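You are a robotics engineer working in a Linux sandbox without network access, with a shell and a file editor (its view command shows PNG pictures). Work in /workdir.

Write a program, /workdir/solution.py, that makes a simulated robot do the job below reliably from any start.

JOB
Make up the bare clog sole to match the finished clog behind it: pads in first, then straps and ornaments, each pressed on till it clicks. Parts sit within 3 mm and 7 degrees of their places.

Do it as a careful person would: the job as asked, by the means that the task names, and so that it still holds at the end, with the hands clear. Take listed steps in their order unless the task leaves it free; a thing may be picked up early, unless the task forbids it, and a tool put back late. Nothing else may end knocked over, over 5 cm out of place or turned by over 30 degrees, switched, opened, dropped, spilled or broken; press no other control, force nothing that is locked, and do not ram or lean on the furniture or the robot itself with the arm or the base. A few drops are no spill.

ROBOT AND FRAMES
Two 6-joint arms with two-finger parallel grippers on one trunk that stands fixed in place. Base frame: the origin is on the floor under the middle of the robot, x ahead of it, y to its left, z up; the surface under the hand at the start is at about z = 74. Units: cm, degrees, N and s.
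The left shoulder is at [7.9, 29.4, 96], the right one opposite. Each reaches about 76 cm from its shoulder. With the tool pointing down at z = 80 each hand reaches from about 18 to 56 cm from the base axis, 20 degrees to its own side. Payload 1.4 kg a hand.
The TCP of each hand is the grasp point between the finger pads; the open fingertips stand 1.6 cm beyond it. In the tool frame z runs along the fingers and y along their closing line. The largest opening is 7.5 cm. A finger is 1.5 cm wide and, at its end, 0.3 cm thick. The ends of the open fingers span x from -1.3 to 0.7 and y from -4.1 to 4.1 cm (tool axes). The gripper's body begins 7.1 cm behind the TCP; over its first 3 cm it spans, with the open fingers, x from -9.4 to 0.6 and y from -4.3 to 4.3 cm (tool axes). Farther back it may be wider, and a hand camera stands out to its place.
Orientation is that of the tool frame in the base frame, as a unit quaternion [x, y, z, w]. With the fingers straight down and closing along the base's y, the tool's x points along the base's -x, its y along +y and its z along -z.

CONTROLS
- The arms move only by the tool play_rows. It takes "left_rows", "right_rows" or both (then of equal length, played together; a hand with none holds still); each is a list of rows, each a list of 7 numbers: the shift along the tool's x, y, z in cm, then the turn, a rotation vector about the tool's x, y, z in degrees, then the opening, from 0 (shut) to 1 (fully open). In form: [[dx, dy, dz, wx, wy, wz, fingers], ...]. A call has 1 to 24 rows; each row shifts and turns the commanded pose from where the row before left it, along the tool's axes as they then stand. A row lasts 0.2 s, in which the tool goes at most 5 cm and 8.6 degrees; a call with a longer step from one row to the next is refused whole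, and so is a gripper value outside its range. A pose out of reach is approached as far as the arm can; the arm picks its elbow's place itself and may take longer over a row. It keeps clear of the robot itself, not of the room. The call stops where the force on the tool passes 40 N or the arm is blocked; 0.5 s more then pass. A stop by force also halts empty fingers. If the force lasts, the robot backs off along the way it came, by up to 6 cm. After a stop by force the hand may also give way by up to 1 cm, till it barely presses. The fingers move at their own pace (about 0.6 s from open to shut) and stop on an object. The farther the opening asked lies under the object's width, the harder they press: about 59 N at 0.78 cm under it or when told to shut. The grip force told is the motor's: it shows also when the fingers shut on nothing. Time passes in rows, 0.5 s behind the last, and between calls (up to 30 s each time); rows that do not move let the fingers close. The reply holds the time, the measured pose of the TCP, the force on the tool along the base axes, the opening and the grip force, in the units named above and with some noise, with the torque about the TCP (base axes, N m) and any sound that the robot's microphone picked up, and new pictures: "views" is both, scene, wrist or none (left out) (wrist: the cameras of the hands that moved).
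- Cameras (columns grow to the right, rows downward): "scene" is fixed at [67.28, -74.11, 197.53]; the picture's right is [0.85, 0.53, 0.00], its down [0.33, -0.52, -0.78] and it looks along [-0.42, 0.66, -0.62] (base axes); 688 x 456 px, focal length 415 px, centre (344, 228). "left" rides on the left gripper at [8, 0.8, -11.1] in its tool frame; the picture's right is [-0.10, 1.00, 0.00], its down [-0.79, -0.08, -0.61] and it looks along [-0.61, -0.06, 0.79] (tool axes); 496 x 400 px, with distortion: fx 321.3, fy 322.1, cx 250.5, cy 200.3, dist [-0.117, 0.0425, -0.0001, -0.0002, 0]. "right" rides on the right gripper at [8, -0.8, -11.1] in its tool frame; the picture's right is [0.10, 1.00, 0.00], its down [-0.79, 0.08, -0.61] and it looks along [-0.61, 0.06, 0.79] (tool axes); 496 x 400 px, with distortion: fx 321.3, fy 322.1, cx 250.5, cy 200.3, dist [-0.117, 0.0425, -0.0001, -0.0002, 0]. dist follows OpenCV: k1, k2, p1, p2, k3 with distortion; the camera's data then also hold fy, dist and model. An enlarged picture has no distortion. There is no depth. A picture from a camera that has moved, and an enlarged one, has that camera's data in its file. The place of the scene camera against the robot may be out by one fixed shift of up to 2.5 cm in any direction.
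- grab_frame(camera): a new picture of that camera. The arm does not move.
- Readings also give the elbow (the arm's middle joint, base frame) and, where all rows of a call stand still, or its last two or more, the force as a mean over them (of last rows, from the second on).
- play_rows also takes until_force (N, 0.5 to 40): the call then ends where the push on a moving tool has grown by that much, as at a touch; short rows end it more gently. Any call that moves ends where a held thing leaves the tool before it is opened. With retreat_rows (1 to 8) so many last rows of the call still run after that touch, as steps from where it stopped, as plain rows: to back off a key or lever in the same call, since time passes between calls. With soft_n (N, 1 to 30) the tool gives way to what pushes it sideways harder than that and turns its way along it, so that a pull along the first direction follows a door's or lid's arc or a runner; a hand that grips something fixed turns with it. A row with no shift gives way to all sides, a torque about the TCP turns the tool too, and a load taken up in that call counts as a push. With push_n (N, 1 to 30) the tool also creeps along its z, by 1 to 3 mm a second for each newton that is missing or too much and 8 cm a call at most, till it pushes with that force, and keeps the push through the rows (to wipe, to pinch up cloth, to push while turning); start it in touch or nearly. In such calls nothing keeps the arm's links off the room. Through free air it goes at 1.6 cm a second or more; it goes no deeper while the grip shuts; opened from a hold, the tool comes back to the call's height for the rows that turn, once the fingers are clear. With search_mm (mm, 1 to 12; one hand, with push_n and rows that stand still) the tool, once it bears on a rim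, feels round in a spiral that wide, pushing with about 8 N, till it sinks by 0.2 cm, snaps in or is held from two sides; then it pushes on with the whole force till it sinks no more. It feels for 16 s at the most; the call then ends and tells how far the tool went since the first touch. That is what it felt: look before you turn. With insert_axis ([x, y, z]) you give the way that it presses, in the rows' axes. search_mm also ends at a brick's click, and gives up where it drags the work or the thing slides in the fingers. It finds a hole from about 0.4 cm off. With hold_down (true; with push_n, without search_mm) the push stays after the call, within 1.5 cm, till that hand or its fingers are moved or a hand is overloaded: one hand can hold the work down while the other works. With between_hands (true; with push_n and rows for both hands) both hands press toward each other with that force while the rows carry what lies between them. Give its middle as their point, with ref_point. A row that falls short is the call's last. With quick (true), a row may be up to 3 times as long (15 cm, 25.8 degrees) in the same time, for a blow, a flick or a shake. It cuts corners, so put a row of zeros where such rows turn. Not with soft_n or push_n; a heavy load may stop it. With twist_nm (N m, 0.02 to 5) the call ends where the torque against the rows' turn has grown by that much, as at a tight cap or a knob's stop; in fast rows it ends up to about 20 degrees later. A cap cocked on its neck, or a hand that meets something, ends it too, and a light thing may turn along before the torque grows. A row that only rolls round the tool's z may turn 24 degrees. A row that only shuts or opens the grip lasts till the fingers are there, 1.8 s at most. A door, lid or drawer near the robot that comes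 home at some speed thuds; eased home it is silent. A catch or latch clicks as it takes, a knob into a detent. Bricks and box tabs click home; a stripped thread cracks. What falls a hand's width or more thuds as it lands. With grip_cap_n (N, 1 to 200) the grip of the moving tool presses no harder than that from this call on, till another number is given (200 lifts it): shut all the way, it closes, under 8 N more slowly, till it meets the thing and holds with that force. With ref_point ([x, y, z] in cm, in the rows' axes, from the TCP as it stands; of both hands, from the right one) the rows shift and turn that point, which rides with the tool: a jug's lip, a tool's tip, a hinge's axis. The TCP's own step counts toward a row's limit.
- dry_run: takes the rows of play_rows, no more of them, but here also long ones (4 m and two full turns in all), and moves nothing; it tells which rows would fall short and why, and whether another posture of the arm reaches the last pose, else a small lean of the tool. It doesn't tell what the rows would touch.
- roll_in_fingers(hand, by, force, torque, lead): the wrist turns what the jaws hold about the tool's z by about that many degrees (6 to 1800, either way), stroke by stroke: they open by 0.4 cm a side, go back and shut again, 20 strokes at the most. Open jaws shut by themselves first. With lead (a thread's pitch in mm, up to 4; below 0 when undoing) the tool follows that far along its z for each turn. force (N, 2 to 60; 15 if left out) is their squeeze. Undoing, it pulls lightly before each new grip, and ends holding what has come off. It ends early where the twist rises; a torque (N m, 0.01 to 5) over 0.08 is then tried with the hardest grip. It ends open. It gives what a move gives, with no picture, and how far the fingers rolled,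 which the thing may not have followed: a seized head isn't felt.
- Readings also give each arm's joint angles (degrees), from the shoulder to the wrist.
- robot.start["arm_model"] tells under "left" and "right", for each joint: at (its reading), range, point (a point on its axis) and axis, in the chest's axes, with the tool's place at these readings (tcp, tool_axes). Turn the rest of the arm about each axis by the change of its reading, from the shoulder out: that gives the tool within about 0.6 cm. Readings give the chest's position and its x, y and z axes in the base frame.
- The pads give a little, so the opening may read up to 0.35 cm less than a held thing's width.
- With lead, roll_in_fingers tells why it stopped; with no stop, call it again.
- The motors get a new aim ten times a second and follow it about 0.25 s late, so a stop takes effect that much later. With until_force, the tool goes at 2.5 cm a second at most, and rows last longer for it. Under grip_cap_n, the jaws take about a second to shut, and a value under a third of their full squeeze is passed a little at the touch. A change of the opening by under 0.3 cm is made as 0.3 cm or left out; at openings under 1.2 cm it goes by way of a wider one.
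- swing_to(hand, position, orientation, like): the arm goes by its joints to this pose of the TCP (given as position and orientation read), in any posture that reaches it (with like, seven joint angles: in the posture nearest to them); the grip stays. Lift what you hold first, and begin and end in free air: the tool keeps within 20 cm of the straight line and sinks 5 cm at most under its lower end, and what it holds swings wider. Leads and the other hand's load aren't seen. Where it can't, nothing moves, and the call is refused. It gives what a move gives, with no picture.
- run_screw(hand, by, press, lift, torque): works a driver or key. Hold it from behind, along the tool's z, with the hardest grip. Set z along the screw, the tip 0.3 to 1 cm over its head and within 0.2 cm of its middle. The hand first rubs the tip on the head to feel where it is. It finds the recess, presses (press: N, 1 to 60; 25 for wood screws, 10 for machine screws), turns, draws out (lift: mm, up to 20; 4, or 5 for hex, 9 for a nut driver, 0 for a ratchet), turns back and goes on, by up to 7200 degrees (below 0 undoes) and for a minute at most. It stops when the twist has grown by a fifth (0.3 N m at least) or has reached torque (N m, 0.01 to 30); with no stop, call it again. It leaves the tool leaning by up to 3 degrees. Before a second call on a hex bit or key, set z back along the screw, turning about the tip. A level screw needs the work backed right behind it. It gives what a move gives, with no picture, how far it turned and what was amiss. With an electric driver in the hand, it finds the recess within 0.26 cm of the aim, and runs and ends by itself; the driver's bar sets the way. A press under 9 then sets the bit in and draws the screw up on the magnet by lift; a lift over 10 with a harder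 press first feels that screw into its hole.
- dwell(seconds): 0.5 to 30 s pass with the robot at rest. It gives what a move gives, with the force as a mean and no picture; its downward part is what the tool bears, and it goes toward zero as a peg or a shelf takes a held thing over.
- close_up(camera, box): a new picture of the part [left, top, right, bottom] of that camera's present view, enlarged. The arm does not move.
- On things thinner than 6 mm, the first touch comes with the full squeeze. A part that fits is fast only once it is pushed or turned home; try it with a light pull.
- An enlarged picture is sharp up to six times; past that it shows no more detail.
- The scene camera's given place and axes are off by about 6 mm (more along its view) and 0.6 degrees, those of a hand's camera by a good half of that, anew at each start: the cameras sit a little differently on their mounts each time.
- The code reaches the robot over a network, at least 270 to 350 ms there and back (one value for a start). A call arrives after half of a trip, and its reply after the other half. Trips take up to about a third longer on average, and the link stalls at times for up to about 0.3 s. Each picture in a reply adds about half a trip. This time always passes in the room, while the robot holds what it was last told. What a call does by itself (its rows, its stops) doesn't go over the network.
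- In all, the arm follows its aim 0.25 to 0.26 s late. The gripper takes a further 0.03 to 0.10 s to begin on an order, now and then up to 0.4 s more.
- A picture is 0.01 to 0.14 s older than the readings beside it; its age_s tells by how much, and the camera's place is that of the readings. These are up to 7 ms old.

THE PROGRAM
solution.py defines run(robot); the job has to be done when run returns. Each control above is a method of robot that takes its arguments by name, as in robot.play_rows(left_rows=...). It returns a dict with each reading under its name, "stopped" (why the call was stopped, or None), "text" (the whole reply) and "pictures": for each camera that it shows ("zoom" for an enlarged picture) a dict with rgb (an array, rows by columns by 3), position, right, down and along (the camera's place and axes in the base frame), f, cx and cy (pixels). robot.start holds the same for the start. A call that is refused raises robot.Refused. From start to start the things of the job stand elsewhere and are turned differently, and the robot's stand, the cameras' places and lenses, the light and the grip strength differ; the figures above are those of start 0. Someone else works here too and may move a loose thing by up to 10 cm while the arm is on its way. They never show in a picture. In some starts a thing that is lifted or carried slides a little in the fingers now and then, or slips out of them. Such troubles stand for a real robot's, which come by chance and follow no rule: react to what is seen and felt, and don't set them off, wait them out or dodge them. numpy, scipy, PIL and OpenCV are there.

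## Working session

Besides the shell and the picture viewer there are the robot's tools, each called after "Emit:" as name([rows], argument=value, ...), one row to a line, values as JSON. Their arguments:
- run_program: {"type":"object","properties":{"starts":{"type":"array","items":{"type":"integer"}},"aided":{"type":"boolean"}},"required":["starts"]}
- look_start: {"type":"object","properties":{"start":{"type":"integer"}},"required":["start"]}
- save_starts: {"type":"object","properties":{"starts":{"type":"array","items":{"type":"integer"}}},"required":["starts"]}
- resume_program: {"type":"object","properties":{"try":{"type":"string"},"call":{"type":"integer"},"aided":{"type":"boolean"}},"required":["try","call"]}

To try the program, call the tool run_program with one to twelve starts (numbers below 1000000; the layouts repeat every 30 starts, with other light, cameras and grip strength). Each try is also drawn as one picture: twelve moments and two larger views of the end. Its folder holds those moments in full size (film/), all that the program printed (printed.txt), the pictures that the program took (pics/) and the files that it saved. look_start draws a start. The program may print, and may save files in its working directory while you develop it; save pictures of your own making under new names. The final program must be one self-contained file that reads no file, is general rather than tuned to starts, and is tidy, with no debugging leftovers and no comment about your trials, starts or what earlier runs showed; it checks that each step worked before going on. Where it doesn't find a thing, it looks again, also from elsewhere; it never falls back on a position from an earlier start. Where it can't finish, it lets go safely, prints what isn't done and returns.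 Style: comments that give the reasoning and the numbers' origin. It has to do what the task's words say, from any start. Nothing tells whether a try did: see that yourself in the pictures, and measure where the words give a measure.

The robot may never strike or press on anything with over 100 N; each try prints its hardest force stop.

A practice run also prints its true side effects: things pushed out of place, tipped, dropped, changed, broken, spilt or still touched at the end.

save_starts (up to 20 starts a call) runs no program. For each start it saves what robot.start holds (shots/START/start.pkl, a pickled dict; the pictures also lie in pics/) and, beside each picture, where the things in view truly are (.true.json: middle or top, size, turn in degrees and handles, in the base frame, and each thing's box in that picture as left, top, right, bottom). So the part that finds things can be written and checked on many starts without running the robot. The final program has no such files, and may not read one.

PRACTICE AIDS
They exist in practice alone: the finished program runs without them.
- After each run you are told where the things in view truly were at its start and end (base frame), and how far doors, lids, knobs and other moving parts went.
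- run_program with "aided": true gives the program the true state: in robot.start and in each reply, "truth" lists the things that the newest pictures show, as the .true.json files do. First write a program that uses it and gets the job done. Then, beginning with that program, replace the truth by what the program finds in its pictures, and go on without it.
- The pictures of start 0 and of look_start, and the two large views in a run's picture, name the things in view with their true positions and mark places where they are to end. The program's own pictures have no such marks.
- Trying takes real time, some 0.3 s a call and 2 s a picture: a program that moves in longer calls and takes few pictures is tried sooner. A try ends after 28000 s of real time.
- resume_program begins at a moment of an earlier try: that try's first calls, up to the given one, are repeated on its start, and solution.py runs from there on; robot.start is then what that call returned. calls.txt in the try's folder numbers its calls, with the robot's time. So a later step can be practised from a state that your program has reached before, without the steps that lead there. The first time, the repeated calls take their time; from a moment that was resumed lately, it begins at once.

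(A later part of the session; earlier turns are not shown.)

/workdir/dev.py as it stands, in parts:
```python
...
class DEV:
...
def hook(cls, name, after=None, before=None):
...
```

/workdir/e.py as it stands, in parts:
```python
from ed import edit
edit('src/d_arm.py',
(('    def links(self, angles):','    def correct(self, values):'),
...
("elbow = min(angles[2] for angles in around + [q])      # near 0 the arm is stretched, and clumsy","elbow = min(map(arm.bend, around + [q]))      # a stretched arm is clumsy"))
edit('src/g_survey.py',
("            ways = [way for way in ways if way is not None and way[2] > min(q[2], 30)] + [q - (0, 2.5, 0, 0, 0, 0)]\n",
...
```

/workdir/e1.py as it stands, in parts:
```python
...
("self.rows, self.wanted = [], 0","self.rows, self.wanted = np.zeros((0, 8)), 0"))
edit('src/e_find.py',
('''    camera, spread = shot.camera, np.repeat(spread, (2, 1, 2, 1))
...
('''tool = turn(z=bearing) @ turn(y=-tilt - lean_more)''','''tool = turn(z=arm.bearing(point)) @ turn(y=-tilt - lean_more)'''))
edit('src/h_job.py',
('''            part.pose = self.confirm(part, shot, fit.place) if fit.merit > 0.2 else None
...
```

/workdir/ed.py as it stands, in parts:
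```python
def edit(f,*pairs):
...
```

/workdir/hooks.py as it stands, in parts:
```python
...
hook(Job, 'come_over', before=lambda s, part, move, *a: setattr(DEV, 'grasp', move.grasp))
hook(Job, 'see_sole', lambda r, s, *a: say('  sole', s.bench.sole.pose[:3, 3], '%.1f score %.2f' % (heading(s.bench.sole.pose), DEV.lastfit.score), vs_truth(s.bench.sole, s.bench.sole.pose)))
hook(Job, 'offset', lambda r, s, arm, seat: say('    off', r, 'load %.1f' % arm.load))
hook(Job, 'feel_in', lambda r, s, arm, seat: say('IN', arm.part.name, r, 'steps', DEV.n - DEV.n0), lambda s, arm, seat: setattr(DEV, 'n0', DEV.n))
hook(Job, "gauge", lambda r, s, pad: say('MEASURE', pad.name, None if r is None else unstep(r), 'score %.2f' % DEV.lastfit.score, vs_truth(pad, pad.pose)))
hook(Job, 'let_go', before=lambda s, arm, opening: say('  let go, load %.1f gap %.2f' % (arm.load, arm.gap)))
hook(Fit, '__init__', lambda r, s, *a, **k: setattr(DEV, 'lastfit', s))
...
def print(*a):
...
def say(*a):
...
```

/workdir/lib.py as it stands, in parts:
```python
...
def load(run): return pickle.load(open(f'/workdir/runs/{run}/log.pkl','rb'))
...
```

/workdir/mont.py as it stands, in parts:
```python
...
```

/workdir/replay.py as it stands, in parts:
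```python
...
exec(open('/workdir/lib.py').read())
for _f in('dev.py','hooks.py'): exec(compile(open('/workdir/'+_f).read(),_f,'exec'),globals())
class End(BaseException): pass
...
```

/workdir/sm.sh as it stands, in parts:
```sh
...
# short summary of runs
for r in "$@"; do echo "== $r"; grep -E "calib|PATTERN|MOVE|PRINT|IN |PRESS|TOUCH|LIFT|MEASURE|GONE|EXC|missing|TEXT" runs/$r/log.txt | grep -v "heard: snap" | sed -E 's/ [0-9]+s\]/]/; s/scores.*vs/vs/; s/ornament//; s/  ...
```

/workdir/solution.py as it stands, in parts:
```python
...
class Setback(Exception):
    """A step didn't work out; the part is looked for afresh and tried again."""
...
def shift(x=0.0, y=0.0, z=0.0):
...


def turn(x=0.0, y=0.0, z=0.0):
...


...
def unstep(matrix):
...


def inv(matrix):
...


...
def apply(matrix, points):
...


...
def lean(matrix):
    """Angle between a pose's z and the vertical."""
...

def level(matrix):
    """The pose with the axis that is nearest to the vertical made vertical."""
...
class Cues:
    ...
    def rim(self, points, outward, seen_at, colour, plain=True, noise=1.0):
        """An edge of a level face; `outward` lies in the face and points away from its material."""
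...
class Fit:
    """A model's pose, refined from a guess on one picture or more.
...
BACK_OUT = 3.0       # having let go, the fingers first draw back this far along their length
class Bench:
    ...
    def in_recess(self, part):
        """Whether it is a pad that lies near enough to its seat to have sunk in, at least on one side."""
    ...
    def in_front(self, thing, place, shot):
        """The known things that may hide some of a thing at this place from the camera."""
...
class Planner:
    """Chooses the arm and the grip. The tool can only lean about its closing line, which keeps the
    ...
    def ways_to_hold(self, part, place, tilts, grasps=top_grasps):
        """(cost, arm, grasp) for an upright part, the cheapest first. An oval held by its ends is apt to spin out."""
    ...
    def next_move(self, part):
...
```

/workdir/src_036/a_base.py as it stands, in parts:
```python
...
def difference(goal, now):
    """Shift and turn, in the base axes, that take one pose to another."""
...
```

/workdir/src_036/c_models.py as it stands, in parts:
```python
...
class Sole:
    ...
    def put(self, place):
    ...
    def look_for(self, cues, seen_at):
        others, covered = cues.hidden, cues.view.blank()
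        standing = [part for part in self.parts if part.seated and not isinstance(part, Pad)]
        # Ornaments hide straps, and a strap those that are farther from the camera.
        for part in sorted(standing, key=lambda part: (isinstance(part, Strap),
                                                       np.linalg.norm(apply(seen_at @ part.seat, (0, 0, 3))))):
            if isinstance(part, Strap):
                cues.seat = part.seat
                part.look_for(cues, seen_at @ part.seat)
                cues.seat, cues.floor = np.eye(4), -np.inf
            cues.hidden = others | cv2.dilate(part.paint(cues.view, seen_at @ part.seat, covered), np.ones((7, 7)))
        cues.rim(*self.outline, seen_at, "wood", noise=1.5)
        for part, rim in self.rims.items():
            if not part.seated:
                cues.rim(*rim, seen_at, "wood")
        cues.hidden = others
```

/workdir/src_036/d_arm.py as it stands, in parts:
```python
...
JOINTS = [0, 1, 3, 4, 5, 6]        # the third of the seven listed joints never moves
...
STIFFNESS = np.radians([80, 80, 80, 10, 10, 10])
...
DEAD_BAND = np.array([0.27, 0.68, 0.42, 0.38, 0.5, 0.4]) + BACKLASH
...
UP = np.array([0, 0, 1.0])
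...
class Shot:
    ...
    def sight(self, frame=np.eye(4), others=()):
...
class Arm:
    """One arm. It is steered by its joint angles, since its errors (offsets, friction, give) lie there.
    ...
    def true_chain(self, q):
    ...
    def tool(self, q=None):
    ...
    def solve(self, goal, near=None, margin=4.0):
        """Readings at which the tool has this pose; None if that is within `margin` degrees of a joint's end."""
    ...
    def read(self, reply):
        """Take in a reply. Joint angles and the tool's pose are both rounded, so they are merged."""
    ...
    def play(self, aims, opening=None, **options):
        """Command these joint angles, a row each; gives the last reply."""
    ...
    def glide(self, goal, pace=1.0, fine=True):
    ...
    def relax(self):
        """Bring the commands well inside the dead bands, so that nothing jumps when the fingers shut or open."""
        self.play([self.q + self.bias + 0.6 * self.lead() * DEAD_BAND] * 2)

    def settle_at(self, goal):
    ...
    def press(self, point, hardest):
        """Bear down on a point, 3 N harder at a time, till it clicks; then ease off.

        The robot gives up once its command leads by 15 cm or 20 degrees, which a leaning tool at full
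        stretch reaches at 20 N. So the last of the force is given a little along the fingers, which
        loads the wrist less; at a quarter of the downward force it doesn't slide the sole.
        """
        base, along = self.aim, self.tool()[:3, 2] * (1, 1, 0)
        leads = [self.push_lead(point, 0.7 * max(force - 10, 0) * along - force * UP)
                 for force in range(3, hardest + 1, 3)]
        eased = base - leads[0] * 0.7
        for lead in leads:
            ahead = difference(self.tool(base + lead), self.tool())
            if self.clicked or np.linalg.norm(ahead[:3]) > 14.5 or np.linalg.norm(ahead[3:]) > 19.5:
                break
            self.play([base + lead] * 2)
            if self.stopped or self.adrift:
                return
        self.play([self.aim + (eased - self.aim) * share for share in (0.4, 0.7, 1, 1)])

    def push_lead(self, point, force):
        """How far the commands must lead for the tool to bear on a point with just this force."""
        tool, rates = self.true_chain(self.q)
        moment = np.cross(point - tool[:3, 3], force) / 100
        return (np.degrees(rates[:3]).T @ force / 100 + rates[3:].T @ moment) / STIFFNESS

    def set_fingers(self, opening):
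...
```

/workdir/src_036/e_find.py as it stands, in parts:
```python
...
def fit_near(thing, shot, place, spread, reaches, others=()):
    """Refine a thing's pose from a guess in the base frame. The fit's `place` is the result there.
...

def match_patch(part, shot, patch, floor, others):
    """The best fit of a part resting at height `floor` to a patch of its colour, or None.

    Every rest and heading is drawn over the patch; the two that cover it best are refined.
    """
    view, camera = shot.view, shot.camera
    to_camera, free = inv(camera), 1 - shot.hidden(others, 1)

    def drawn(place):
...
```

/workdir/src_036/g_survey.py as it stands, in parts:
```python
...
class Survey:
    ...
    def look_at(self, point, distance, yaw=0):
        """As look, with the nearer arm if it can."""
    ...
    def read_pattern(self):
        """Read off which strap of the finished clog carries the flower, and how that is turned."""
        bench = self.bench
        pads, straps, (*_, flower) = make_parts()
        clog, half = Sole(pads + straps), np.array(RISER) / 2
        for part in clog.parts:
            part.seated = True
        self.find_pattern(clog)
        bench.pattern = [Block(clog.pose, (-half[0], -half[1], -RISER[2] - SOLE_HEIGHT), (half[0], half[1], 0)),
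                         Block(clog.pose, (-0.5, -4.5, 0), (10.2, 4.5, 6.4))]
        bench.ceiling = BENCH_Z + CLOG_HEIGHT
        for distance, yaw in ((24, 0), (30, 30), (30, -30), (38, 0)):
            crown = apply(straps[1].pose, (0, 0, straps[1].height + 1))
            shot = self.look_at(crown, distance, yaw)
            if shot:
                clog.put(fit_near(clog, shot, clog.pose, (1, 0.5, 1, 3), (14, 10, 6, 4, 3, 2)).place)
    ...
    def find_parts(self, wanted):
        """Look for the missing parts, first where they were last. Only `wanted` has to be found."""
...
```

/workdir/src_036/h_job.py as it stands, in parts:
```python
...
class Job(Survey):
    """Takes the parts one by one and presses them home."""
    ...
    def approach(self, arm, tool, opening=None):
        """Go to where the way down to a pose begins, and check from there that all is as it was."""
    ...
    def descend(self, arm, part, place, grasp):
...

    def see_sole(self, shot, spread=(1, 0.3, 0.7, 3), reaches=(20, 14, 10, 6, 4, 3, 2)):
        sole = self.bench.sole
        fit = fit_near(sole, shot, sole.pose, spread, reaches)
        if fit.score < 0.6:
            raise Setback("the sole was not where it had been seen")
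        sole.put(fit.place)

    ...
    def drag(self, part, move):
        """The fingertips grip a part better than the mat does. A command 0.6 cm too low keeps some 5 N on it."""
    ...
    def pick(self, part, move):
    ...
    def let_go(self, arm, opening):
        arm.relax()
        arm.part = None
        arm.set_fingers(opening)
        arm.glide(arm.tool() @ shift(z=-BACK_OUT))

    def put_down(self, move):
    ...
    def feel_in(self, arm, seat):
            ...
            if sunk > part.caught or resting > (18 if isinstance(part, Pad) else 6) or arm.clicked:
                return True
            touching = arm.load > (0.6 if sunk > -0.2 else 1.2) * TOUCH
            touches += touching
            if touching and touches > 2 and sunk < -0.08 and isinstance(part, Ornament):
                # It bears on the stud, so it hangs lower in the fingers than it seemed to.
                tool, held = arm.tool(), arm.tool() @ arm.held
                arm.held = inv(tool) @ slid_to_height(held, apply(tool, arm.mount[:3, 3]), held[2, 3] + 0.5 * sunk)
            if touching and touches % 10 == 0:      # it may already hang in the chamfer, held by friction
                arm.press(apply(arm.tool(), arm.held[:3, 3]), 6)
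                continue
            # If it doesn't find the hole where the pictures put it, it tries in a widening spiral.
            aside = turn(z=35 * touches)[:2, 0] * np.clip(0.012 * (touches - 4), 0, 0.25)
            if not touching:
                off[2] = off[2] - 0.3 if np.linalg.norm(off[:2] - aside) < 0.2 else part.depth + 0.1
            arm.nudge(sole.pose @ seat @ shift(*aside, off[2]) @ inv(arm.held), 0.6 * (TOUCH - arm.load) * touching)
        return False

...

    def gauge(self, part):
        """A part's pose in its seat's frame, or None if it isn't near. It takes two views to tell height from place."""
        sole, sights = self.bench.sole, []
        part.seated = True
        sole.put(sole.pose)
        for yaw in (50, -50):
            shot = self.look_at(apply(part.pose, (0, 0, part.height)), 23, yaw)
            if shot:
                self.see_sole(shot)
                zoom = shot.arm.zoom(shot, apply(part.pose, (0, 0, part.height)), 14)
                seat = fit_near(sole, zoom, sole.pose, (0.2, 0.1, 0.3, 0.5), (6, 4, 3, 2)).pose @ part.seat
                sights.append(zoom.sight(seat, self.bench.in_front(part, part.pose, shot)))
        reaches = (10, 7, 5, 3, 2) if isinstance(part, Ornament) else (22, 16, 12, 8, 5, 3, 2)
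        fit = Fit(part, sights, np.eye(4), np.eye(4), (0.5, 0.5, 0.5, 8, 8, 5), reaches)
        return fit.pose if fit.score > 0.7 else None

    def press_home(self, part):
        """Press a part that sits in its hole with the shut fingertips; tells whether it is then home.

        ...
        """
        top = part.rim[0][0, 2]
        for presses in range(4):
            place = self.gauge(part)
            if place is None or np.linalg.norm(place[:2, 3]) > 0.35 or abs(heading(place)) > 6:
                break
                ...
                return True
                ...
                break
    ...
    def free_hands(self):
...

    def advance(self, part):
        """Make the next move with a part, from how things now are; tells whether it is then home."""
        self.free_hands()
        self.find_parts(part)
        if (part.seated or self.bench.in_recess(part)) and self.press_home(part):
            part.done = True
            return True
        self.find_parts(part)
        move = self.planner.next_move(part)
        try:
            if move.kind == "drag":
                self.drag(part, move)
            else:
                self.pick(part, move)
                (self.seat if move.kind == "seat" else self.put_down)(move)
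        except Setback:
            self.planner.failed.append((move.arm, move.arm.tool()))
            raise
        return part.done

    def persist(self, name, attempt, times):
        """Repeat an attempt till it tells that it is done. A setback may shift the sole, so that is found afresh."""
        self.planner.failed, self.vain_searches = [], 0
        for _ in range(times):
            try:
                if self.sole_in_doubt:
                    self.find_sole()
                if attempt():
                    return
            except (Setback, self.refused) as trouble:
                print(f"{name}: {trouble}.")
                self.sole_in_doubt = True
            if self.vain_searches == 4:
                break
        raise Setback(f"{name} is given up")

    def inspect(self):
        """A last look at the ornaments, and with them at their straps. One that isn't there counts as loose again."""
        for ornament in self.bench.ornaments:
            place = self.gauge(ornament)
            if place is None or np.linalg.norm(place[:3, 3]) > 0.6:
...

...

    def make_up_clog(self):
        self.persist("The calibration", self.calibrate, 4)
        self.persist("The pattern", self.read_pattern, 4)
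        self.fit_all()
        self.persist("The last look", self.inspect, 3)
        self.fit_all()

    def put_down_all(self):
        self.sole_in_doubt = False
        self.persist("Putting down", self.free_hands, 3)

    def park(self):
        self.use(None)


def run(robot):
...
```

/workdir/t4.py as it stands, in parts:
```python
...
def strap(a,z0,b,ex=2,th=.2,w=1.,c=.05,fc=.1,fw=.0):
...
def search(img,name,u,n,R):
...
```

```bash
cd /workdir && cat > t83.py <<'E'
from lib import *
import re
O=pickle.load(open('/workdir/lead.pkl','rb'))
class Rb: pass
def dec(r): return {**r,'pictures':{k:{**p,'rgb':np.zeros((4,4,3))} for k,p in r['pictures'].items()}}
R=pickle.load(open('runs/038_start199/replies.pkl','rb')); rb=Rb(); rb.start=dec(R[0][2]); arms=[Arm(rb,'right'),Arm(rb,'left')]
E=[]
for k,a in O.items():
    if k in('034_start97',): continue
    L=open('runs/%s/log.txt'%k).read().split('\n')
    for l in L:
        m=re.match(r'\[(\d+) \d+s\] IN (\w+) \w+ (\w+) steps (\d+)',l)
        if not m: continue
        n,st=int(m.group(1)),int(m.group(4)); S=a[(a[:,0]>n-st)&(a[:,0]<=n)&(a[:,3]==1)]
        if not len(S): continue
        best=[]
        for r in S:
            arm=arms[int(r[1])]; arm.q=r[19:25]; T=arm.tool()
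            lead=r[4:10]; side=difference(arm.tool(arm.q+lead),T)
            # force that the lead stands for
            _,J=arm.true_chain(arm.q); Jm=np.vstack([np.degrees(J[:3])/100,J[3:]]); W=np.linalg.solve(Jm.T,lead*STIFFNESS)
            best.append((abs(lead).max()-(4+.8*abs(r[18])),abs(lead).max(),np.linalg.norm(side[:2]),np.linalg.norm(W[:2]),r[18]))
        B=np.array(best); E.append((k,m.group(2),m.group(3),st,n,*B.max(0)))
E.sort(key=lambda e:-e[6])
for e in E[:25]: print('%s %s %s steps %d n %d margin %.1f lead %.1f side cm %.1f side N %.1f load %.1f'%e)
A=np.array([e[5:] for e in E]); print(np.percentile(A,[50,75,90,97],axis=0))
E
python3 t83.py
```

```text
033_start51 flower True steps 25 n 1190 margin 0.0 lead 4.0 side cm 0.5 side N 93.1 load 3.7
034_start43 long True steps 53 n 190 margin -1.4 lead 3.4 side cm 1.0 side N 30.3 load 4.6
033_start51 blue True steps 13 n 566 margin -0.9 lead 3.2 side cm 0.5 side N 80.5 load 1.8
033_start51 brass True steps 10 n 1246 margin -1.8 lead 2.9 side cm 0.7 side N 43.3 load 1.7
033_start51 brass True steps 13 n 763 margin -1.2 lead 2.9 side cm 0.3 side N 53.4 load 1.7
033_start51 brass False steps 86 n 699 margin -1.6 lead 2.9 side cm 1.0 side N 55.4 load 5.9
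034_start43 round True steps 33 n 378 margin -2.2 lead 2.8 side cm 0.9 side N 36.4 load 4.2
034_start43 brass False steps 88 n 733 margin -2.0 lead 2.6 side cm 1.6 side N 31.9 load 4.6
035_start140 long True steps 36 n 130 margin -1.6 lead 2.5 side cm 1.5 side N 12.2 load 3.9
034_start43 flower True steps 11 n 892 margin -1.6 lead 2.5 side cm 0.7 side N 70.1 load 1.1
034_start81 brass True steps 10 n 676 margin -2.3 lead 2.5 side cm 0.7 side N 27.2 load 2.5
034_start81 yellow True steps 10 n 425 margin -1.7 lead 2.4 side cm 0.5 side N 35.2 load 1.5
034_start81 brass True steps 16 n 592 margin -2.2 lead 2.4 side cm 0.8 side N 34.5 load 3.3
034_start81 flower True steps 6 n 723 margin -2.0 lead 2.4 side cm 0.4 side N 48.4 load 1.4
034_start43 red True steps 20 n 554 margin -2.0 lead 2.4 side cm 0.7 side N 23.5 load 1.4
034_start73 long True steps 20 n 123 margin -2.8 lead 2.3 side cm 1.2 side N 52.9 load 3.6
038_start199 yellow True steps 17 n 369 margin -1.8 lead 2.3 side cm 0.8 side N 114.7 load 3.7
034_start43 brass True steps 9 n 943 margin -2.6 lead 2.3 side cm 0.4 side N 48.9 load 1.9
034_start73 brass False steps 86 n 611 margin -2.0 lead 2.3 side cm 1.3 side N 24.7 load 5.5
034_start67 brass True steps 25 n 755 margin -2.5 lead 2.2 side cm 0.6 side N 55.0 load 4.9
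034_start43 blue True steps 10 n 601 margin -2.1 lead 2.2 side cm 0.3 side N 31.1 load 1.1
034_start43 brass True steps 9 n 803 margin -2.1 lead 2.2 side cm 0.4 side N 41.3 load 1.1
034_start73 flower True steps 12 n 734 margin -2.7 lead 2.1 side cm 0.9 side N 59.3 load 3.4
034_start111 round True steps 11 n 349 margin -2.8 lead 2.1 side cm 0.7 side N 9.9 load 8.8
038_start199 brass True steps 17 n 520 margin -2.8 lead 2.1 side cm 1.2 side N 40.2 load 2.0
[[-3.219  1.182  0.465 13.974  1.7  ]
 [-2.919  1.486  0.579 23.888  2.6  ]
 [-2.521  2.079  0.747 35.032  4.   ]
 [-1.799  2.532  1.02  53.245  4.875]]
```

```bash
cd /workdir && python3 - <<'E'
import pickle,numpy as np
np.set_printoptions(suppress=True,linewidth=200,precision=1)
O=pickle.load(open('/workdir/lead.pkl','rb'))
for k,lo,hi in (('034_start43',433,441),('034_start43',962,967),('034_start81',320,327),('035_start134',319,327),('033_start51',402,408),('034_start97',19,27)):
    a=O[k]; print(k)
    for r in a[(a[:,0]>=lo)&(a[:,0]<=hi)]: print(int(r[0]),'L' if r[1] else 'R','stop' if r[2] else '','rows',int(r[3]),r[4:10],'F',r[16:19],'q',r[19:25])
E
grep -n "adrift" src_03[34]/d_arm.py runs/035_start134/solution.py | cut -c1-200
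```

```text
034_start43
433 L  rows 14 [ 0.2 -0.1  0.4 -1.2  1.4  0.6] F [-1.6  0.6 -0.1] q [ 34.7  55.2  46.4  46.6 105.8  27.8]
434 L  rows 2 [ 0.2 -0.1  0.4 -1.2  1.4  0.6] F [-2.8  2.1 -1.4] q [ 34.7  55.2  46.4  46.6 105.8  27.8]
436 L  rows 5 [-0.4 -3.2  6.4 -4.2  0.5 -0.5] F [ 3.3 -3.1 -0.7] q [ 32.4  75.   19.   54.3 104.5  26.6]
437 L  rows 2 [-0.4 -3.3  5.8 -4.2  0.5 -0.5] F [ 1.1 -1.  -0.3] q [ 32.4  75.1  19.6  54.3 104.5  26.6]
438 L  rows 2 [ 0.1 -1.6  0.9 -1.1  1.4 -0.8] F [ 9.8 -5.3 -1.1] q [ 32.4  71.1  33.7  43.8 105.2  26.5]
439 L  rows 2 [ 0.1 -1.6  0.8 -1.1  1.4 -0.8] F [ 5.1 -4.2 -0.8] q [ 32.4  71.1  33.7  43.8 105.2  26.5]
441 L  rows 1 [ 0.2 -1.   0.3 -0.7  1.7 -0.6] F [ 6.9 -4.9 -0.3] q [ 32.5  71.   34.6  43.  105.5  26.4]
034_start43
962 L  rows 2 [-0.4 -1.8  1.7 -2.   0.1  0.5] F [ 3.6 -1.2  0.2] q [26.  46.  64.1 37.3 86.5 47.9]
964 L  rows 18 [ 0.3 -2.5  5.3 -3.9  1.2 -0.4] F [-4.2  3.4 -0.8] q [ 33.2  60.6  31.4  63.3  90.1 -45.7]
965 L  rows 2 [ 0.3 -2.5  5.4 -3.9  1.2 -0.4] F [-4.4  4.2 -1.6] q [ 33.3  60.7  31.3  63.3  90.1 -45.7]
967 L  rows 19 [-0.5 -2.8  2.7 -2.5 -0.   0.7] F [ 3.1 -1.7  1. ] q [23.  55.2 41.3 59.2 87.1 47.7]
034_start81
320 L  rows 5 [-0.2  0.1  1.2 -0.3 -0.2 -0.1] F [-2.8  0.   0.5] q [  4.1  61.6  57.6  35.8  85.5 -13.3]
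321 L  rows 4 [-0.5 -1.8  1.9 -0.2 -0.5 -0.5] F [ 5.3 -0.7 -0.2] q [  3.8  55.9  63.1  36.1  85.2 -13.7]
322 L  rows 5 [-0.6 -1.1  1.4 -0.4 -0.8 -0.5] F [ 0.7  0.1 -0.3] q [  3.2  45.2  71.1  39.3  85.  -14.5]
323 L  rows 13 [-0.4 -2.3  5.3 -2.3  0.5  0.4] F [6.3 0.2 1.5] q [ 2.3 59.4 31.4 77.7 91.8 45.3]
324 L  rows 2 [-0.4 -2.3  4.6 -2.3  0.4  0.4] F [ 4.9 -0.8  1.6] q [ 2.3 59.4 32.1 77.7 91.8 45.3]
326 L  rows 19 [ 0.1 -1.3  1.3 -0.9  0.3 -0.7] F [ 1.8 -0.2 -0.8] q [  7.7  42.1  67.6  51.6  93.7 -49.7]
327 L  rows 2 [ 0.1 -1.3  1.3 -0.8  0.2 -0.7] F [ 3.  -0.9  0.3] q [  7.7  42.1  67.6  51.5  93.7 -49.7]
035_start134
319 L  rows 19 [-0.3 -1.1  1.1 -0.7  0.5  0.4] F [ 6.  -3.2 -0.1] q [28.1 61.2 29.1 77.1 93.7 26.3]
320 L  rows 2 [-0.3 -1.1  1.1 -0.7  0.5  0.4] F [ 3.1 -0.7  0.9] q [28.1 61.3 29.1 77.1 93.7 26.3]
322 L  rows 5 [ 0.  -2.6  6.8 -3.8  0.3  0.2] F [-2.8  2.   1.2] q [28.1 73.1 17.4 83.4 93.9 26.6]
323 L  rows 2 [ 0.  -2.6  6.8 -3.8  0.3  0.2] F [-1.2  0.2  0. ] q [28.1 73.1 17.4 83.4 93.9 26.6]
324 L  rows 4 [ 0.1 -2.9  4.2 -2.3  0.3  0.1] F [ 3.9 -2.1 -1.1] q [28.1 68.  20.6 81.7 94.  26.8]
325 L  rows 11 [-0.6 -0.3  0.2 -0.5 -0.8 -0.8] F [ 2.5 -1.3  0.4] q [19.4 33.3 67.9 70.8 90.9  2.4]
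326 L  rows 2 [-0.6 -0.2  0.1 -0.5 -0.8 -0.8] F [ 2.8 -2.   0.5] q [19.4 33.3 68.  70.8 90.9  2.3]
327 L  rows 7 [ 0.1 -0.4  0.4 -0.6 -0.3 -0.7] F [ 0.1 -0.5  0.5] q [24.2 22.8 94.3 56.7 90.8 -4.3]
033_start51
403 L stop rows 9 [0. 0. 0. 0. 0. 0.] F [-8.2 -0.4 -2.2] q [-2.1 39.1 72.7 33.4 98.4  4.9]
404 L  rows 11 [ 0.2 -6.3  9.8 -6.1 -0.2 -0.2] F [ 7.8 -1.8  2. ] q [12.5 59.8 25.6 86.7 91.8 -3.1]
405 L  rows 2 [ 0.2 -6.4  9.8 -5.8 -0.2 -0.2] F [ 5.9 -1.1  1.4] q [12.5 59.8 25.6 86.4 91.8 -3.2]
406 L  rows 19 [-0.7 -1.  -0.  -1.7 -0.8 -0.5] F [-2.9  0.  -0.8] q [  0.1   4.5 126.2  20.1  69.2 -23.5]
407 L  rows 2 [-0.7 -1.   0.  -1.7 -0.8 -0.5] F [-2.3 -0.7 -0.9] q [  0.    4.5 126.1  20.1  69.2 -23.5]
408 L  rows 8 [ 0.  -0.4  0.5 -1.9  0.5  0.1] F [-1.7  1.1 -0.3] q [  7.4  28.3 117.8   1.6  73.5 -17.1]
034_start97
19 L  rows 2 [ 0.4 -0.5 -0.4  0.1  0.5 -0.4] F [ 4.9 -2.1  0.8] q [ 19.   46.2  55.6  59.6  76.4 -80. ]
20 L  rows 9 [ 0.6 -1.9  4.   6.4  0.5  0.7] F [-8.1  4.4 -5.2] q [ 24.   54.1  24.8  77.   90.  -45.4]
21 L  rows 2 [ 0.5 -2.7  2.6  4.7  0.3  0.6] F [ 5.8 -2.4 -0.1] q [ 24.1  54.9  26.3  78.7  90.2 -45.3]
22 L stop rows 5 [0. 0. 0. 0. 0. 0.] F [ 4.4 -2.3  2. ] q [ 24.1  55.1  27.1  78.1  90.2 -45.3]
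23 L  rows 2 [ 0.  0. -0.  0.  0. -0.] F [ 5.1 -1.5  1.6] q [ 24.1  55.1  27.1  78.1  90.2 -45.3]
25 L  rows 17 [ 4.4  4.3 -1.5 -2.7  0.   5.1] F [1.2 0.1 1.3] q [-29.3  -5.3 109.3  75.5  89.4 -29.1]
26 R  rows 19 [ 0.1 -0.  -0.3  0.4 -0.1  0.4] F [4.9 2.9 1.1] q [33.5 49.6 39.1 66.9 89.3 -0.4]
27 R  rows 2 [ 0.1 -0.1 -0.3  0.4 -0.1  0.2] F [-0.8 -1.1 -1.9] q [33.5 49.6 39.1 66.9 89.3 -0.2]
src_033/d_arm.py:138:        self.clicked = self.stopped = self.adrift = False
src_033/d_arm.py:242:            self.adrift = np.abs(self.aim - self.q - self.bias).max() > 4 + 0.8 * abs(self.load)
src_033/d_arm.py:243:            if self.stopped or self.adrift:
src_033/d_arm.py:350:            if self.stopped or self.adrift:
src_034/d_arm.py:138:        self.clicked = self.stopped = self.adrift = False
src_034/d_arm.py:253:            self.adrift = np.abs(self.aim - self.q - self.bias).max() > 4 + 0.8 * abs(self.load)
src_034/d_arm.py:254:            if self.stopped or self.adrift:
src_034/d_arm.py:361:            if self.stopped or self.adrift:
runs/035_start134/solution.py:718:        self.clicked = self.stopped = self.adrift = False
runs/035_start134/solution.py:833:            self.adrift = np.abs(self.aim - self.q - self.bias).max() > 4 + 0.8 * abs(self.load)
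runs/035_start134/solution.py:834:            if self.stopped or self.adrift:
runs/035_start134/solution.py:941:            if self.stopped or self.adrift:
```

```bash
cd /workdir && cat ed.py; grep -h "MEASURE" runs/03[45]*/log.txt | python3 -c "
import sys,re,numpy as np
np.set_printoptions(suppress=True,linewidth=200,precision=2)
D={}
for l in sys.stdin:
    m=re.search(r'MEASURE (\w+) \w+ (None|\[.*?\]) score (\S+)',l); D.setdefault(m.group(1),[]).append([np.nan]*6+[float(m.group(3))] if m.group(2)=='None' else [*map(float,m.group(2)[1:-1].split()),float(m.group(3))])
for k,v in D.items():
    v=np.array(v); print(k,len(v),'none',np.isnan(v[:,0]).sum(),'mean',np.nanmean(v,0),'sd',np.nanstd(v,0),'max',np.nanmax(abs(v),0),'min score',v[:,6].min())
"; grep -h -B3 "IN \(red\|blue\|yellow\)" runs/035_start12[24]/log.txt | grep "off\|IN" | cut -c1-90 | head -20
```

```text
def edit(f,*pairs):
    f='/workdir/'+f; s=open(f).read()
    for a,b in pairs:
        if isinstance(a,tuple):
            assert s.count(a[0])==1,(f,a,s.count(a[0])); i=s.index(a[0]); j=s.index(a[1],i+1) if a[1] else len(s); s=s[:i]+b+s[j:]
        else:
            assert s.count(a)==1,(f,a,s.count(a)); s=s.replace(a,b)
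    open(f,'w').write(s)
long 48 none 0 mean [ 0.01  0.02  0.1  -0.46  0.18 -0.02  0.95] sd [0.06 0.08 0.15 0.95 1.01 1.25 0.04] max [0.1  0.13 0.44 2.42 3.75 4.77 1.  ] min score 0.83
round 44 none 0 mean [-0.02  0.02  0.02  0.22  0.19 -0.    0.91] sd [0.05 0.08 0.09 0.81 0.7  1.2  0.05] max [0.1  0.15 0.37 2.12 1.76 2.6  0.99] min score 0.78
brass 44 none 0 mean [-0.01 -0.01  0.07 -0.22  0.69  0.28  0.91] sd [0.01 0.02 0.01 1.36 0.65 0.55 0.06] max [0.04 0.05 0.09 3.12 2.84 1.44 0.99] min score 0.74
flower 22 none 0 mean [0.   0.   0.09 0.42 0.27 0.   0.95] sd [0.   0.01 0.01 0.36 0.22 0.28 0.03] max [0.01 0.02 0.1  1.05 0.65 0.66 1.  ] min score 0.88
[335 545s]     off [ 0.05  0.01  0.43 -0.02  0.    0.21] load 0.7
[335 545s] IN yellow strap True steps 9
[466 745s]     off [ 0.    0.01  0.49  0.27  0.08 -0.02] load 1.2
[466 745s] IN red strap True steps 9
[514 808s]     off [-0.01  0.06  0.34  0.21 -0.18 -0.15] load 0.4
[514 808s] IN blue strap True steps 9
[314 499s]     off [-0.   -0.06  0.69 -0.12  0.07 -0.05] load 1.0
[315 500s]     off [-0.04 -0.02  0.55 -0.12  0.08 -0.08] load 0.4
[316 501s]     off [-0.07 -0.02  0.48 -0.12  0.1  -0.04] load 1.9
[316 501s] IN yellow strap True steps 13
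[368 571s]     off [ 0.1   0.04  0.86  0.12 -0.2  -0.24] load 1.4
[369 572s]     off [ 0.07  0.01  0.75  0.02 -0.09 -0.16] load 2.1
[370 573s]     off [ 0.08  0.05  0.4   0.22  0.02 -0.07] load 2.3
[370 573s] IN red strap True steps 20
[443 682s]     off [0.02 0.02 0.68 0.27 0.01 0.1 ] load 1.4
[444 684s]     off [ 0.01 -0.01  0.55  0.26  0.01  0.1 ] load 1.2
[445 685s]     off [ 0.04  0.07  0.18  0.32 -0.01  0.1 ] load 0.9
[445 685s] IN blue strap True steps 11
```

Emit:
save_starts(starts=[199])

```text
shots/199: start.pkl, pics/000_scene.true.json, pics/000_right.true.json, pics/000_left.true.json
```

```bash
cd /workdir && python3 - <<'E'
from ed import edit
edit('src/d_arm.py',
("        self.clicked = self.stopped = self.adrift = False\n",
 "        self.clicked = self.stopped = self.adrift = False\n        self.strain = 0.0                       # by how many degrees a command leads its joint, at the most\n"),
("            self.adrift = np.abs(self.aim - self.q - self.bias).max() > 4 + 0.8 * abs(self.load)\n",
 "            self.strain = np.abs(self.aim - self.q - self.bias).max()\n            self.adrift = self.strain > 4 + 0.8 * abs(self.load)\n"),
("        self.play([self.q + self.bias + 0.6 * self.lead() * DEAD_BAND] * 2)\n",
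 "        rest = self.q + self.bias + 0.6 * self.lead() * DEAD_BAND\n        self.play([self.aim + (rest - self.aim) * share for share in (0.4, 0.7, 1, 1)])\n"),
(("        leads = [self.push_lead(point, 0.7", "    def push_lead"),
'''        for force in range(3, hardest + 1, 3):
            lead = force * down + 0.7 * max(force - 10, 0) * along
            ahead = difference(self.tool(base + lead), self.tool())
            if self.clicked or np.linalg.norm(ahead[:3]) > 14.5 or np.linalg.norm(ahead[3:]) > 19.5:
                break
            self.play([base + lead] * 2)
            if self.stopped or self.adrift:
                return
        self.relax()

'''),
("        base, along = self.aim, self.tool()[:3, 2] * (1, 1, 0)\n",
 "        base = self.aim\n        down, along = (self.push_lead(point, way) for way in (-UP, self.tool()[:3, 2] * (1, 1, 0)))\n"),
)
edit('src/c_models.py',
("            if isinstance(part, Strap):\n                cues.seat","            if isinstance(part, Strap) and part.done:\n                cues.seat"),
)
edit('src/g_survey.py',
("        for part in clog.parts:\n            part.seated = True\n","        for part in clog.parts:\n            part.seated = part.done = True\n"),
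)
edit('src/h_job.py',
('''    def see_sole(self, shot, spread=(1, 0.3, 0.7, 3), reaches=(20, 14, 10, 6, 4, 3, 2)):
        sole = self.bench.sole
        fit = fit_near(sole, shot, sole.pose, spread, reaches)
''','''    def see_sole(self, shot, spread=(1, 0.3, 0.7, 3), reaches=(20, 14, 10, 6, 4, 3, 2), without=()):
        sole = self.bench.sole
        fit = fit_near(sole, shot, sole.pose, spread, reaches, [(part, part.pose) for part in without])
'''),
('''        arm.part = None
        arm.set_fingers(opening)
        arm.glide(arm.tool() @ shift(z=-BACK_OUT))
''','''        arm.part, tool = None, arm.tool()
        arm.set_fingers(opening)
        sprung = difference(tool, arm.tool())[:2]
        if np.linalg.norm(sprung) > 0.6:      # only from where it stood is the way out known to be free
            arm.glide(shift(*sprung) @ arm.tool())
        arm.glide(arm.tool() @ shift(z=-BACK_OUT))
'''),
('''            if touching and touches % 10 == 0:      # it may already hang in the chamfer, held by friction
''','''            # It may already hang in the chamfer, held by friction. Steering on would then only wind the
            # command up: a part that slides freely never holds a joint back by as much as 3 degrees.
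            if touching and touches % 10 == 0 or arm.strain > 3:
'''),
(("    def gauge(self, part):","    def press_home"),
'''    def gauge(self, *parts):
        """Seated parts' poses in their seats' frames, or None if not near. Two views tell height from place."""
        sole, sights = self.bench.sole, [[] for _ in parts]
        middle = np.mean([apply(part.seat, (0, 0, part.height)) for part in parts], 0)
        for yaw in (50, -50):
            shot = self.look_at(apply(sole.pose, middle), 23, yaw)
            if shot:
                self.see_sole(shot, without=parts)
                zoom = shot.arm.zoom(shot, apply(sole.pose, middle), 14)
                for part, seen in zip(parts, sights):      # a part must have no say in where its own seat is
                    fit = fit_near(sole, zoom, sole.pose, (0.2, 0.1, 0.3, 0.5), (6, 4, 3, 2), [(part, part.pose)])
                    seen.append(zoom.sight(fit.pose @ part.seat, self.bench.in_front(part, part.pose, shot)))
        return [fit_seated(part, seen) for part, seen in zip(parts, sights)]

    def set_upright(self, strap, place):
        """A strap that leans in its slots would only wedge under a push. The fingers right it as they shut on it."""
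        crown = shift(z=strap.height)
        upright = level(place @ crown) @ inv(crown)
        for _, arm, grasp in self.planner.ways_to_hold(strap, strap.pose @ upright, Planner.TILTS)[:1]:
            self.see_sole(self.approach(arm, strap.pose @ upright @ grasp.tool, grasp.opening))
            self.see_sole(self.descend(arm, strap, strap.pose @ upright, grasp))
            arm.glide(strap.pose @ upright @ grasp.tool)
            arm.set_fingers(0)
            self.let_go(arm, grasp.opening)

'''),
('''        top = part.rim[0][0, 2]
        for presses in range(4):
            place = self.gauge(part)
''','''        top, part.seated = part.rim[0][0, 2], True
        self.bench.sole.put(self.bench.sole.pose)
        for presses in range(4):
            place, = self.gauge(part)
            if place is not None and isinstance(part, Strap) and lean(place) > 5:
                self.set_upright(part, place)
                raise Setback("it leaned in its slots")
'''),
(("    def advance(self, part):","    def persist"),
'''    def advance(self, part):
        """Make the next move with a part, from how things now are."""
        self.find_parts(part)
        if (part.seated or self.bench.in_recess(part)) and self.press_home(part):
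            part.done = True
            return
        self.find_parts(part)
        move = self.planner.next_move(part)
        try:
            if move.kind == "drag":
                self.drag(part, move)
            else:
                self.pick(part, move)
                (self.seat if move.kind == "seat" else self.put_down)(move)
        except Setback:
            self.planner.failed.append((move.arm, move.arm.tool()))
            raise

    def review(self):
        """Look whether the straps and ornaments are still home; a finger under a strap's edge can lever it out."""
        parts = [part for part in self.bench.straps + self.bench.ornaments if part.done]
        for part, place in zip(parts, self.gauge(*parts)):
            top = (0, 0, part.height)
            part.done = place is not None and np.linalg.norm(apply(place, top) - top) < 0.3      # the job's 3 mm
        return True

    def next_part(self):
        """Low straps go before high ones, and so do their ornaments: then the fingers have most room."""
        bench = self.bench
        order = bench.pads + bench.straps + sorted(bench.ornaments, key=lambda ornament: ornament.strap.height)
        return next((part for part in order if not part.done), None)

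    def work_on(self, part):
        """One attempt at a part; tells whether it is then another's turn."""
        self.free_hands()
        if isinstance(part, Ornament):
            self.review()
        if self.next_part() is part:
            self.advance(part)
        return self.next_part() is not part

'''),
(("    def inspect(self):","    def put_down_all"),
'''    def make_up_clog(self):
        self.persist("The calibration", self.calibrate, 4)
        self.persist("The pattern", self.read_pattern, 4)
        self.fit_all()

    def fit_all(self):
        for _ in range(16):      # there are eight parts, and some may come loose again
            if not self.next_part():
                self.persist("The last look", self.review, 3)
            part = self.next_part()
            if not part:
                return
            self.persist("The " + part.name, lambda: self.work_on(part), 20)

'''),
)
edit('src/e_find.py',
("def match_patch(",
'''def fit_seated(part, sights):
    """A part's pose in its seat's frame, or None if it isn't near. A strap may lean by up to 30 degrees."""
    reaches = (10, 7, 5, 3, 2) if isinstance(part, Ornament) else (22, 16, 12, 8, 5, 3, 2)
    for angle in (0, -10, 10, -20, 20, -30, 30) if isinstance(part, Strap) else (0,):
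        fit = Fit(part, sights, np.eye(4), np.eye(4), (0.5, 0.5, 0.5, 8, 8, 5), reaches, turn(y=angle))
        if fit.score > 0.7:
            return fit.pose
    return None


def match_patch('''))
edit('hooks.py',
(('hook(Job, "gauge"',"hook(Job, 'let_go'"),
'''hook(globals(), "fit_seated", lambda r, part, sights: say('MEASURE', part.name, None if r is None else unstep(r), 'score %.2f' % DEV.lastfit.score, 'n', DEV.lastfit.count, 'off %.2f' % (9 if r is None else np.linalg.norm(apply(r, (0, 0, part.height)) - (0, 0, part.height)))))
hook(Arm, 'play', lambda r, arm, *a, **k: (arm.adrift or 3 < arm.strain and abs(arm.load) < 6 and len(a[0]) == 1) and say('   STRAIN %.1f load %.1f' % (arm.strain, arm.load), 'ADRIFT' if arm.adrift else ''))
'''),
("hook(Job, 'see_sole', lambda r, s, *a: say","hook(Job, 'see_sole', lambda r, s, *a, **k: say"))
E
cat > x20.py <<'E'
# resume on 037_start199 after the blue strap was levered loose
class Late:
    def __init__(s, robot):
        s.robot = robot; s.now = robot.start; s.start = pickle.load(open('/workdir/shots/199/start.pkl', 'rb')); s.Refused = robot.Refused
    def __getattr__(s, name): return getattr(s.robot, name)
def _run(robot):
    job = Job(robot); b = job.bench; now = robot.robot.now
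    for a in job.arms:
        a.q = np.array(now[a.side + '_joint angles'])[JOINTS]; a.read(now); a.aim = a.q; a.opening = a.gap
    for p in b.pads + b.straps[:2]: p.seated = p.done = True
    b.straps[2].seated = True
    b.sole.put(shift(52.6, 9.7, 77.4) @ turn(z=-90)); job.sole_in_doubt = False
    job.persist("The calibration", job.calibrate, 4)
    job.persist("The pattern", job.read_pattern, 4)
    b.straps[2].done = True
    for o in b.ornaments:
        if o.strap is not b.straps[2]: o.seated = o.done = o.handled = True
    b.sole.put(b.sole.pose)
    for stage in (job.fit_all, job.put_down_all, job.park):
        try: stage()
        except Setback as t: print(t)
    print([p.name for p in b.parts if not p.done])
_run2 = run
def run(robot): _run2(Late(robot))
E
cat src/*.py dev.py hooks.py x20.py > solution.py && python3 -m py_compile solution.py && awk 'length>120' src/*.py; sed -i 's/calib|PATTERN/STRAIN|calib|PATTERN/' sm.sh
```

```text
(no output)
```

Emit:
resume_program(try="037_start199", call=672, aided=true)

```text
start 199: the program ran to its end; ended at 1275 s after 99 calls; force stops 0; side effects: clog strap instep is still touched; picture: runs/045_start199/film.png
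truly, at the start (base frame, cm): bare clog sole middle [53.9, 8.4, 75.7], turned -86.0 degrees; round clog pad middle [51.4, -9.2, 74.4], turned -116.0 degrees; long clog pad middle [65.2, 3.1, 74.4], turned -80.0 degrees; yellow clog strap middle [61.7, 26.2, 76.2], turned -94.0 degrees; brass ornament middle [42.1, 3.2, 74.4], turned -84.0 degrees; red clog strap middle [61.4, 39.3, 76.8], turned -81.0 degrees; flower ornament middle [41.6, -7.5, 74.4], turned -78.0 degrees; blue clog strap middle [42.9, 21.1, 77.4], turned -125.0 degrees; brass ornament middle [45.2, -12.1, 74.4], turned -122.0 degrees; red tape gun middle [55.7, 54.2, 76.9], turned 5.0 degrees; small brown carton right bottom flap middle [44.1, 74.5, 74.4], turned to -0.0 degrees (shut 90.0, open 0.0); small brown carton back bottom flap middle [43.7, 78.0, 75.1], turned to 0.0 degrees (shut 90.0, open 0.0); knob rose middle [54.3, -42.0, 74.4], turned -90.0 degrees
truly, at the end (base frame, cm): bare clog sole middle [52.6, 9.7, 75.7], turned -90.0 degrees; round clog pad middle [52.5, 17.7, 77.2], turned -90.0 degrees; long clog pad middle [52.8, 4.5, 77.2], turned -89.0 degrees; yellow clog strap middle [52.9, 1.1, 78.6], turned -90.0 degrees; red clog strap middle [52.7, 4.9, 79.2], turned -89.0 degrees; flower ornament middle [52.7, 4.9, 81.9], turned -27.0 degrees; blue clog strap middle [52.4, 9.6, 80.0], turned -90.0 degrees; brass ornament middle [52.9, 1.1, 80.8], turned -89.0 degrees; finished clog middle [77.8, 10.5, 82.8], turned -90.0 degrees; pattern riser middle [77.8, 10.5, 76.0], turned -90.0 degrees; keyhole shield middle [53.8, -48.0, 74.4], turned -90.0 degrees; latch follower middle [54.3, -54.2, 75.1], turned -90.0 degrees; latch bolt middle [60.4, -49.3, 74.9], turned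 -90.0 degrees
truly, parts that move: small brown carton right bottom flap turns from 90 (shut) to 0 (open) degrees: -0 at the start, -0 to -0 on the way, -0 at the end; small brown carton back bottom flap turns from 90 (shut) to 0 (open) degrees: 0 at the start, 0 to 0 on the way, 0 at the end
[37] The calibration: the pictures don't agree.
[99] EXC elf.set_upright(part, place)
    ~~~~~~~~~~~~~~~~^^^^^^^^^^^^^
  File "solution.py", line 1976, in set_upright
    arm.set_fingers(0)
    ~~~~~~~~~~~~~~~^^^
  File "solution.py", line 2157, in new
    if after: after(r, *a, **k)
              ~~~~~^^^^^^^^^^^^
  File "solution.py", line 2224, in <lambda>
    hook(Arm, 'set_fingers', lambda r, arm, o: o == 0 and say('  gripped gap %.2f of %.2f' % (arm.gap, DEV.grasp.width)))
                                                                                                       ^^^^^^^^^
AttributeError: type object 'DEV' has no attribute 'grasp'

[99] cpu 12
```

```bash
cd /workdir && ls runs | tail -3 && cut -c1-190 runs/045_start199/log.txt | grep -v "^  \|^Trace\|^$" | head -50; sed -i "s/say('  gripped gap %.2f of %.2f' % (arm.gap, DEV.grasp.width))/say('  gripped gap %.2f of %.2f' % (arm.gap, DEV.grasp.width if hasattr(DEV, 'grasp') else 0))/" hooks.py; grep -n "gripped" hooks.py; diff -rq src src_036
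```

```text
042_start199
043_start199
045_start199
[37 1126s] calib miss 0.83 n 14 scores [0.79, 0.83, 0.83, 0.92, 0.88, 0.94, 0.77, 0.87, 0.86, 0.9, 0.89, 0.91, 0.87, 0.85] fing [0.88, 0.93] vs truth [ 0.08 -0.23  0.  ] yaw -89.5/-90.0 tilt
[37 1126s]     left [-0.1   0.29 -0.32 -3.57  0.59  0.05] [-1.6  -0.4   0.34] [-0.18  0.07  0.67  0.16 -0.02 -0.14]
[37 1126s]     right [-0.43  1.27  0.03 -0.71  0.24 -0.74] [-0.49 -0.14  0.95] [-0.13 -0.09 -0.36  0.12  0.05 -0.09]
[37 1126s] PRINT The calibration: the pictures don't agree.
[40 1138s] find_sole [52.69  9.58 77.47] -89.0
[75 1218s] calib miss 0.34 n 14 scores [0.8, 0.86, 0.86, 0.92, 0.88, 0.96, 0.84, 0.89, 0.86, 0.88, 0.92, 0.89, 0.85, 0.85] fing [0.91, 0.92] vs truth [ 0.2  -0.31  0.  ] yaw -89.2/-90.0 tilt
[75 1218s]     left [ 0.22  0.16 -0.22 -3.45  0.95  0.73] [-1.37 -0.46  0.24] [-0.19  0.07  0.64  0.14  0.01 -0.07]
[75 1218s]     right [-0.2   1.25 -0.25 -0.44  0.2  -0.8 ] [-0.21 -0.42  0.8 ] [-0.14 -0.08 -0.36  0.15  0.06 -0.11]
[80 1230s] PATTERN [78.64 10.25 80.95] -90.9 [('bra', 'blu', 0.0), ('bra', 'yel', 0.0), ('flo', 'red', -30.0)]
[82 1236s]   sole [52.71  9.39 77.39] -89.3 score 1.00 vs truth [ 0.11 -0.31 -0.01] yaw -89.3/-90.0 tilt 0
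[85 1243s]   sole [52.74  9.34 77.35] -89.3 score 0.96 vs truth [ 0.14 -0.36 -0.05] yaw -89.3/-90.0 tilt 0
[86 1243s] MEASURE yellow strap [ 0.04  0.01  0.04  0.53 -0.21 -0.25] score 0.93 n 289 off 0.05
[86 1243s] MEASURE red strap [-0.04  0.   -0.03 -0.32  0.19  0.13] score 0.95 n 245 off 0.05
[86 1243s] MEASURE blue strap [  0.11  -0.03   0.38  -0.43 -17.14   0.16] score 0.94 n 281 off 1.71
[86 1243s] MEASURE brass ornament [ 0.02  0.01  0.08  0.44 -1.07 -0.32] score 0.77 n 106 off 0.08
[86 1243s] MEASURE flower ornament [-0.02  0.01  0.06 -0.    0.09  2.46] score 0.96 n 216 off 0.06
[86 1243s] find_parts missing ['brass ornament']
[89 1254s]   sole [52.79  9.43 77.37] -89.1 score 0.91 vs truth [ 0.19 -0.26 -0.03] yaw -89.1/-90.0 tilt 0
[92 1261s]   sole [52.79  9.35 77.45] -89.5 score 0.87 vs truth [ 0.19 -0.35  0.05] yaw -89.5/-90.0 tilt 0
[93 1261s] MEASURE blue strap [  0.16  -0.04   0.4   -0.3  -17.17  -0.06] score 0.93 n 317 off 1.67
[95 1268s]   sole [52.81  9.34 77.42] -89.2 score 0.84 vs truth [ 0.21 -0.36  0.02] yaw -89.2/-90.0 tilt 0
[97 1271s]   sole [52.83  9.35 77.4 ] -89.2 score 0.84 vs truth [ 0.23 -0.34  0.  ] yaw -89.2/-90.0 tilt 0
[99 1275s] EXC : _run(Rec(robot))
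AttributeError: type object 'DEV' has no attribute 'grasp'
[99 1275s] PRINT EXC elf.set_upright(part, place)
AttributeError: type object 'DEV' has no attribute 'grasp'
35:hook(Arm, 'set_fingers', lambda r, arm, o: o == 0 and say('  gripped gap %.2f of %.2f' % (arm.gap, DEV.grasp.width if hasattr(DEV, 'grasp') else 0)))
Files src/c_models.py and src_036/c_models.py differ
Files src/d_arm.py and src_036/d_arm.py differ
Files src/e_find.py and src_036/e_find.py differ
Files src/g_survey.py and src_036/g_survey.py differ
Files src/h_job.py and src_036/h_job.py differ
```

```bash
cd /workdir && cat src/*.py dev.py hooks.py x20.py > solution.py && python3 -m py_compile solution.py && echo ok
```

```text
ok
```

Emit:
resume_program(try="037_start199", call=672, aided=true)

```text
start 199: the program ran to its end; ended at 1890 s after 427 calls; force stops 0; side effects: none; picture: runs/046_start199/film.png
truly, at the start (base frame, cm): bare clog sole middle [53.9, 8.4, 75.7], turned -86.0 degrees; round clog pad middle [51.4, -9.2, 74.4], turned -116.0 degrees; long clog pad middle [65.2, 3.1, 74.4], turned -80.0 degrees; yellow clog strap middle [61.7, 26.2, 76.2], turned -94.0 degrees; brass ornament middle [42.1, 3.2, 74.4], turned -84.0 degrees; red clog strap middle [61.4, 39.3, 76.8], turned -81.0 degrees; flower ornament middle [41.6, -7.5, 74.4], turned -78.0 degrees; blue clog strap middle [42.9, 21.1, 77.4], turned -125.0 degrees; brass ornament middle [45.2, -12.1, 74.4], turned -122.0 degrees; red tape gun middle [55.7, 54.2, 76.9], turned 5.0 degrees; small brown carton right bottom flap middle [44.1, 74.5, 74.4], turned to -0.0 degrees (shut 90.0, open 0.0); small brown carton back bottom flap middle [43.7, 78.0, 75.1], turned to 0.0 degrees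 (shut 90.0, open 0.0); knob rose middle [54.3, -42.0, 74.4], turned -90.0 degrees
truly, at the end (base frame, cm): bare clog sole middle [52.6, 9.7, 75.7], turned -89.0 degrees; round clog pad middle [52.5, 17.6, 77.2], turned -90.0 degrees; long clog pad middle [52.9, 4.5, 77.2], turned -89.0 degrees; yellow clog strap middle [52.9, 1.1, 78.6], turned -89.0 degrees; red clog strap middle [52.7, 4.9, 79.2], turned -89.0 degrees; flower ornament middle [52.7, 4.9, 81.9], turned -27.0 degrees; blue clog strap middle [52.5, 9.8, 80.0], turned -89.0 degrees; brass ornament middle [52.9, 1.1, 80.8], turned -89.0 degrees; keyhole shield middle [53.8, -48.0, 74.4], turned -90.0 degrees; latch follower middle [54.3, -54.2, 75.1], turned -90.0 degrees; red tape gun middle [55.7, 54.2, 76.9], turned 5.0 degrees; latch bolt middle [60.4, -49.3, 74.9], turned -90.0 degrees
truly, parts that move: small brown carton right bottom flap turns from 90 (shut) to 0 (open) degrees: -0 at the start, -0 to -0 on the way, -0 at the end; small brown carton back bottom flap turns from 90 (shut) to 0 (open) degrees: 0 at the start, 0 to 0 on the way, 0 at the end
[65] The blue strap: it leaned in its slots.
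[84] The blue strap: it leaned in its slots.
[103] The blue strap: it leaned in its slots.
[122] The blue strap: it leaned in its slots.
[141] The blue strap: it leaned in its slots.
[160] The blue strap: it leaned in its slots.
[179] The blue strap: it leaned in its slots.
[198] The blue strap: it leaned in its slots.
[217] The blue strap: it leaned in its slots.
[236] The blue strap: it leaned in its slots.
[255] The blue strap: it leaned in its slots.
[274] The blue strap: it leaned in its slots.
[293] The blue strap: it leaned in its slots.
[312] The blue strap: it leaned in its slots.
[331] The blue strap: it leaned in its slots.
[350] The blue strap: it leaned in its slots.
[369] The blue strap: it leaned in its slots.
[387] The blue strap: it leaned in its slots.
[406] The blue strap: it leaned in its slots.
[425] The blue strap: it leaned in its slots.
[425] The blue strap is given up
[427] ['blue strap', 'brass ornament']
[427] cpu 29
```

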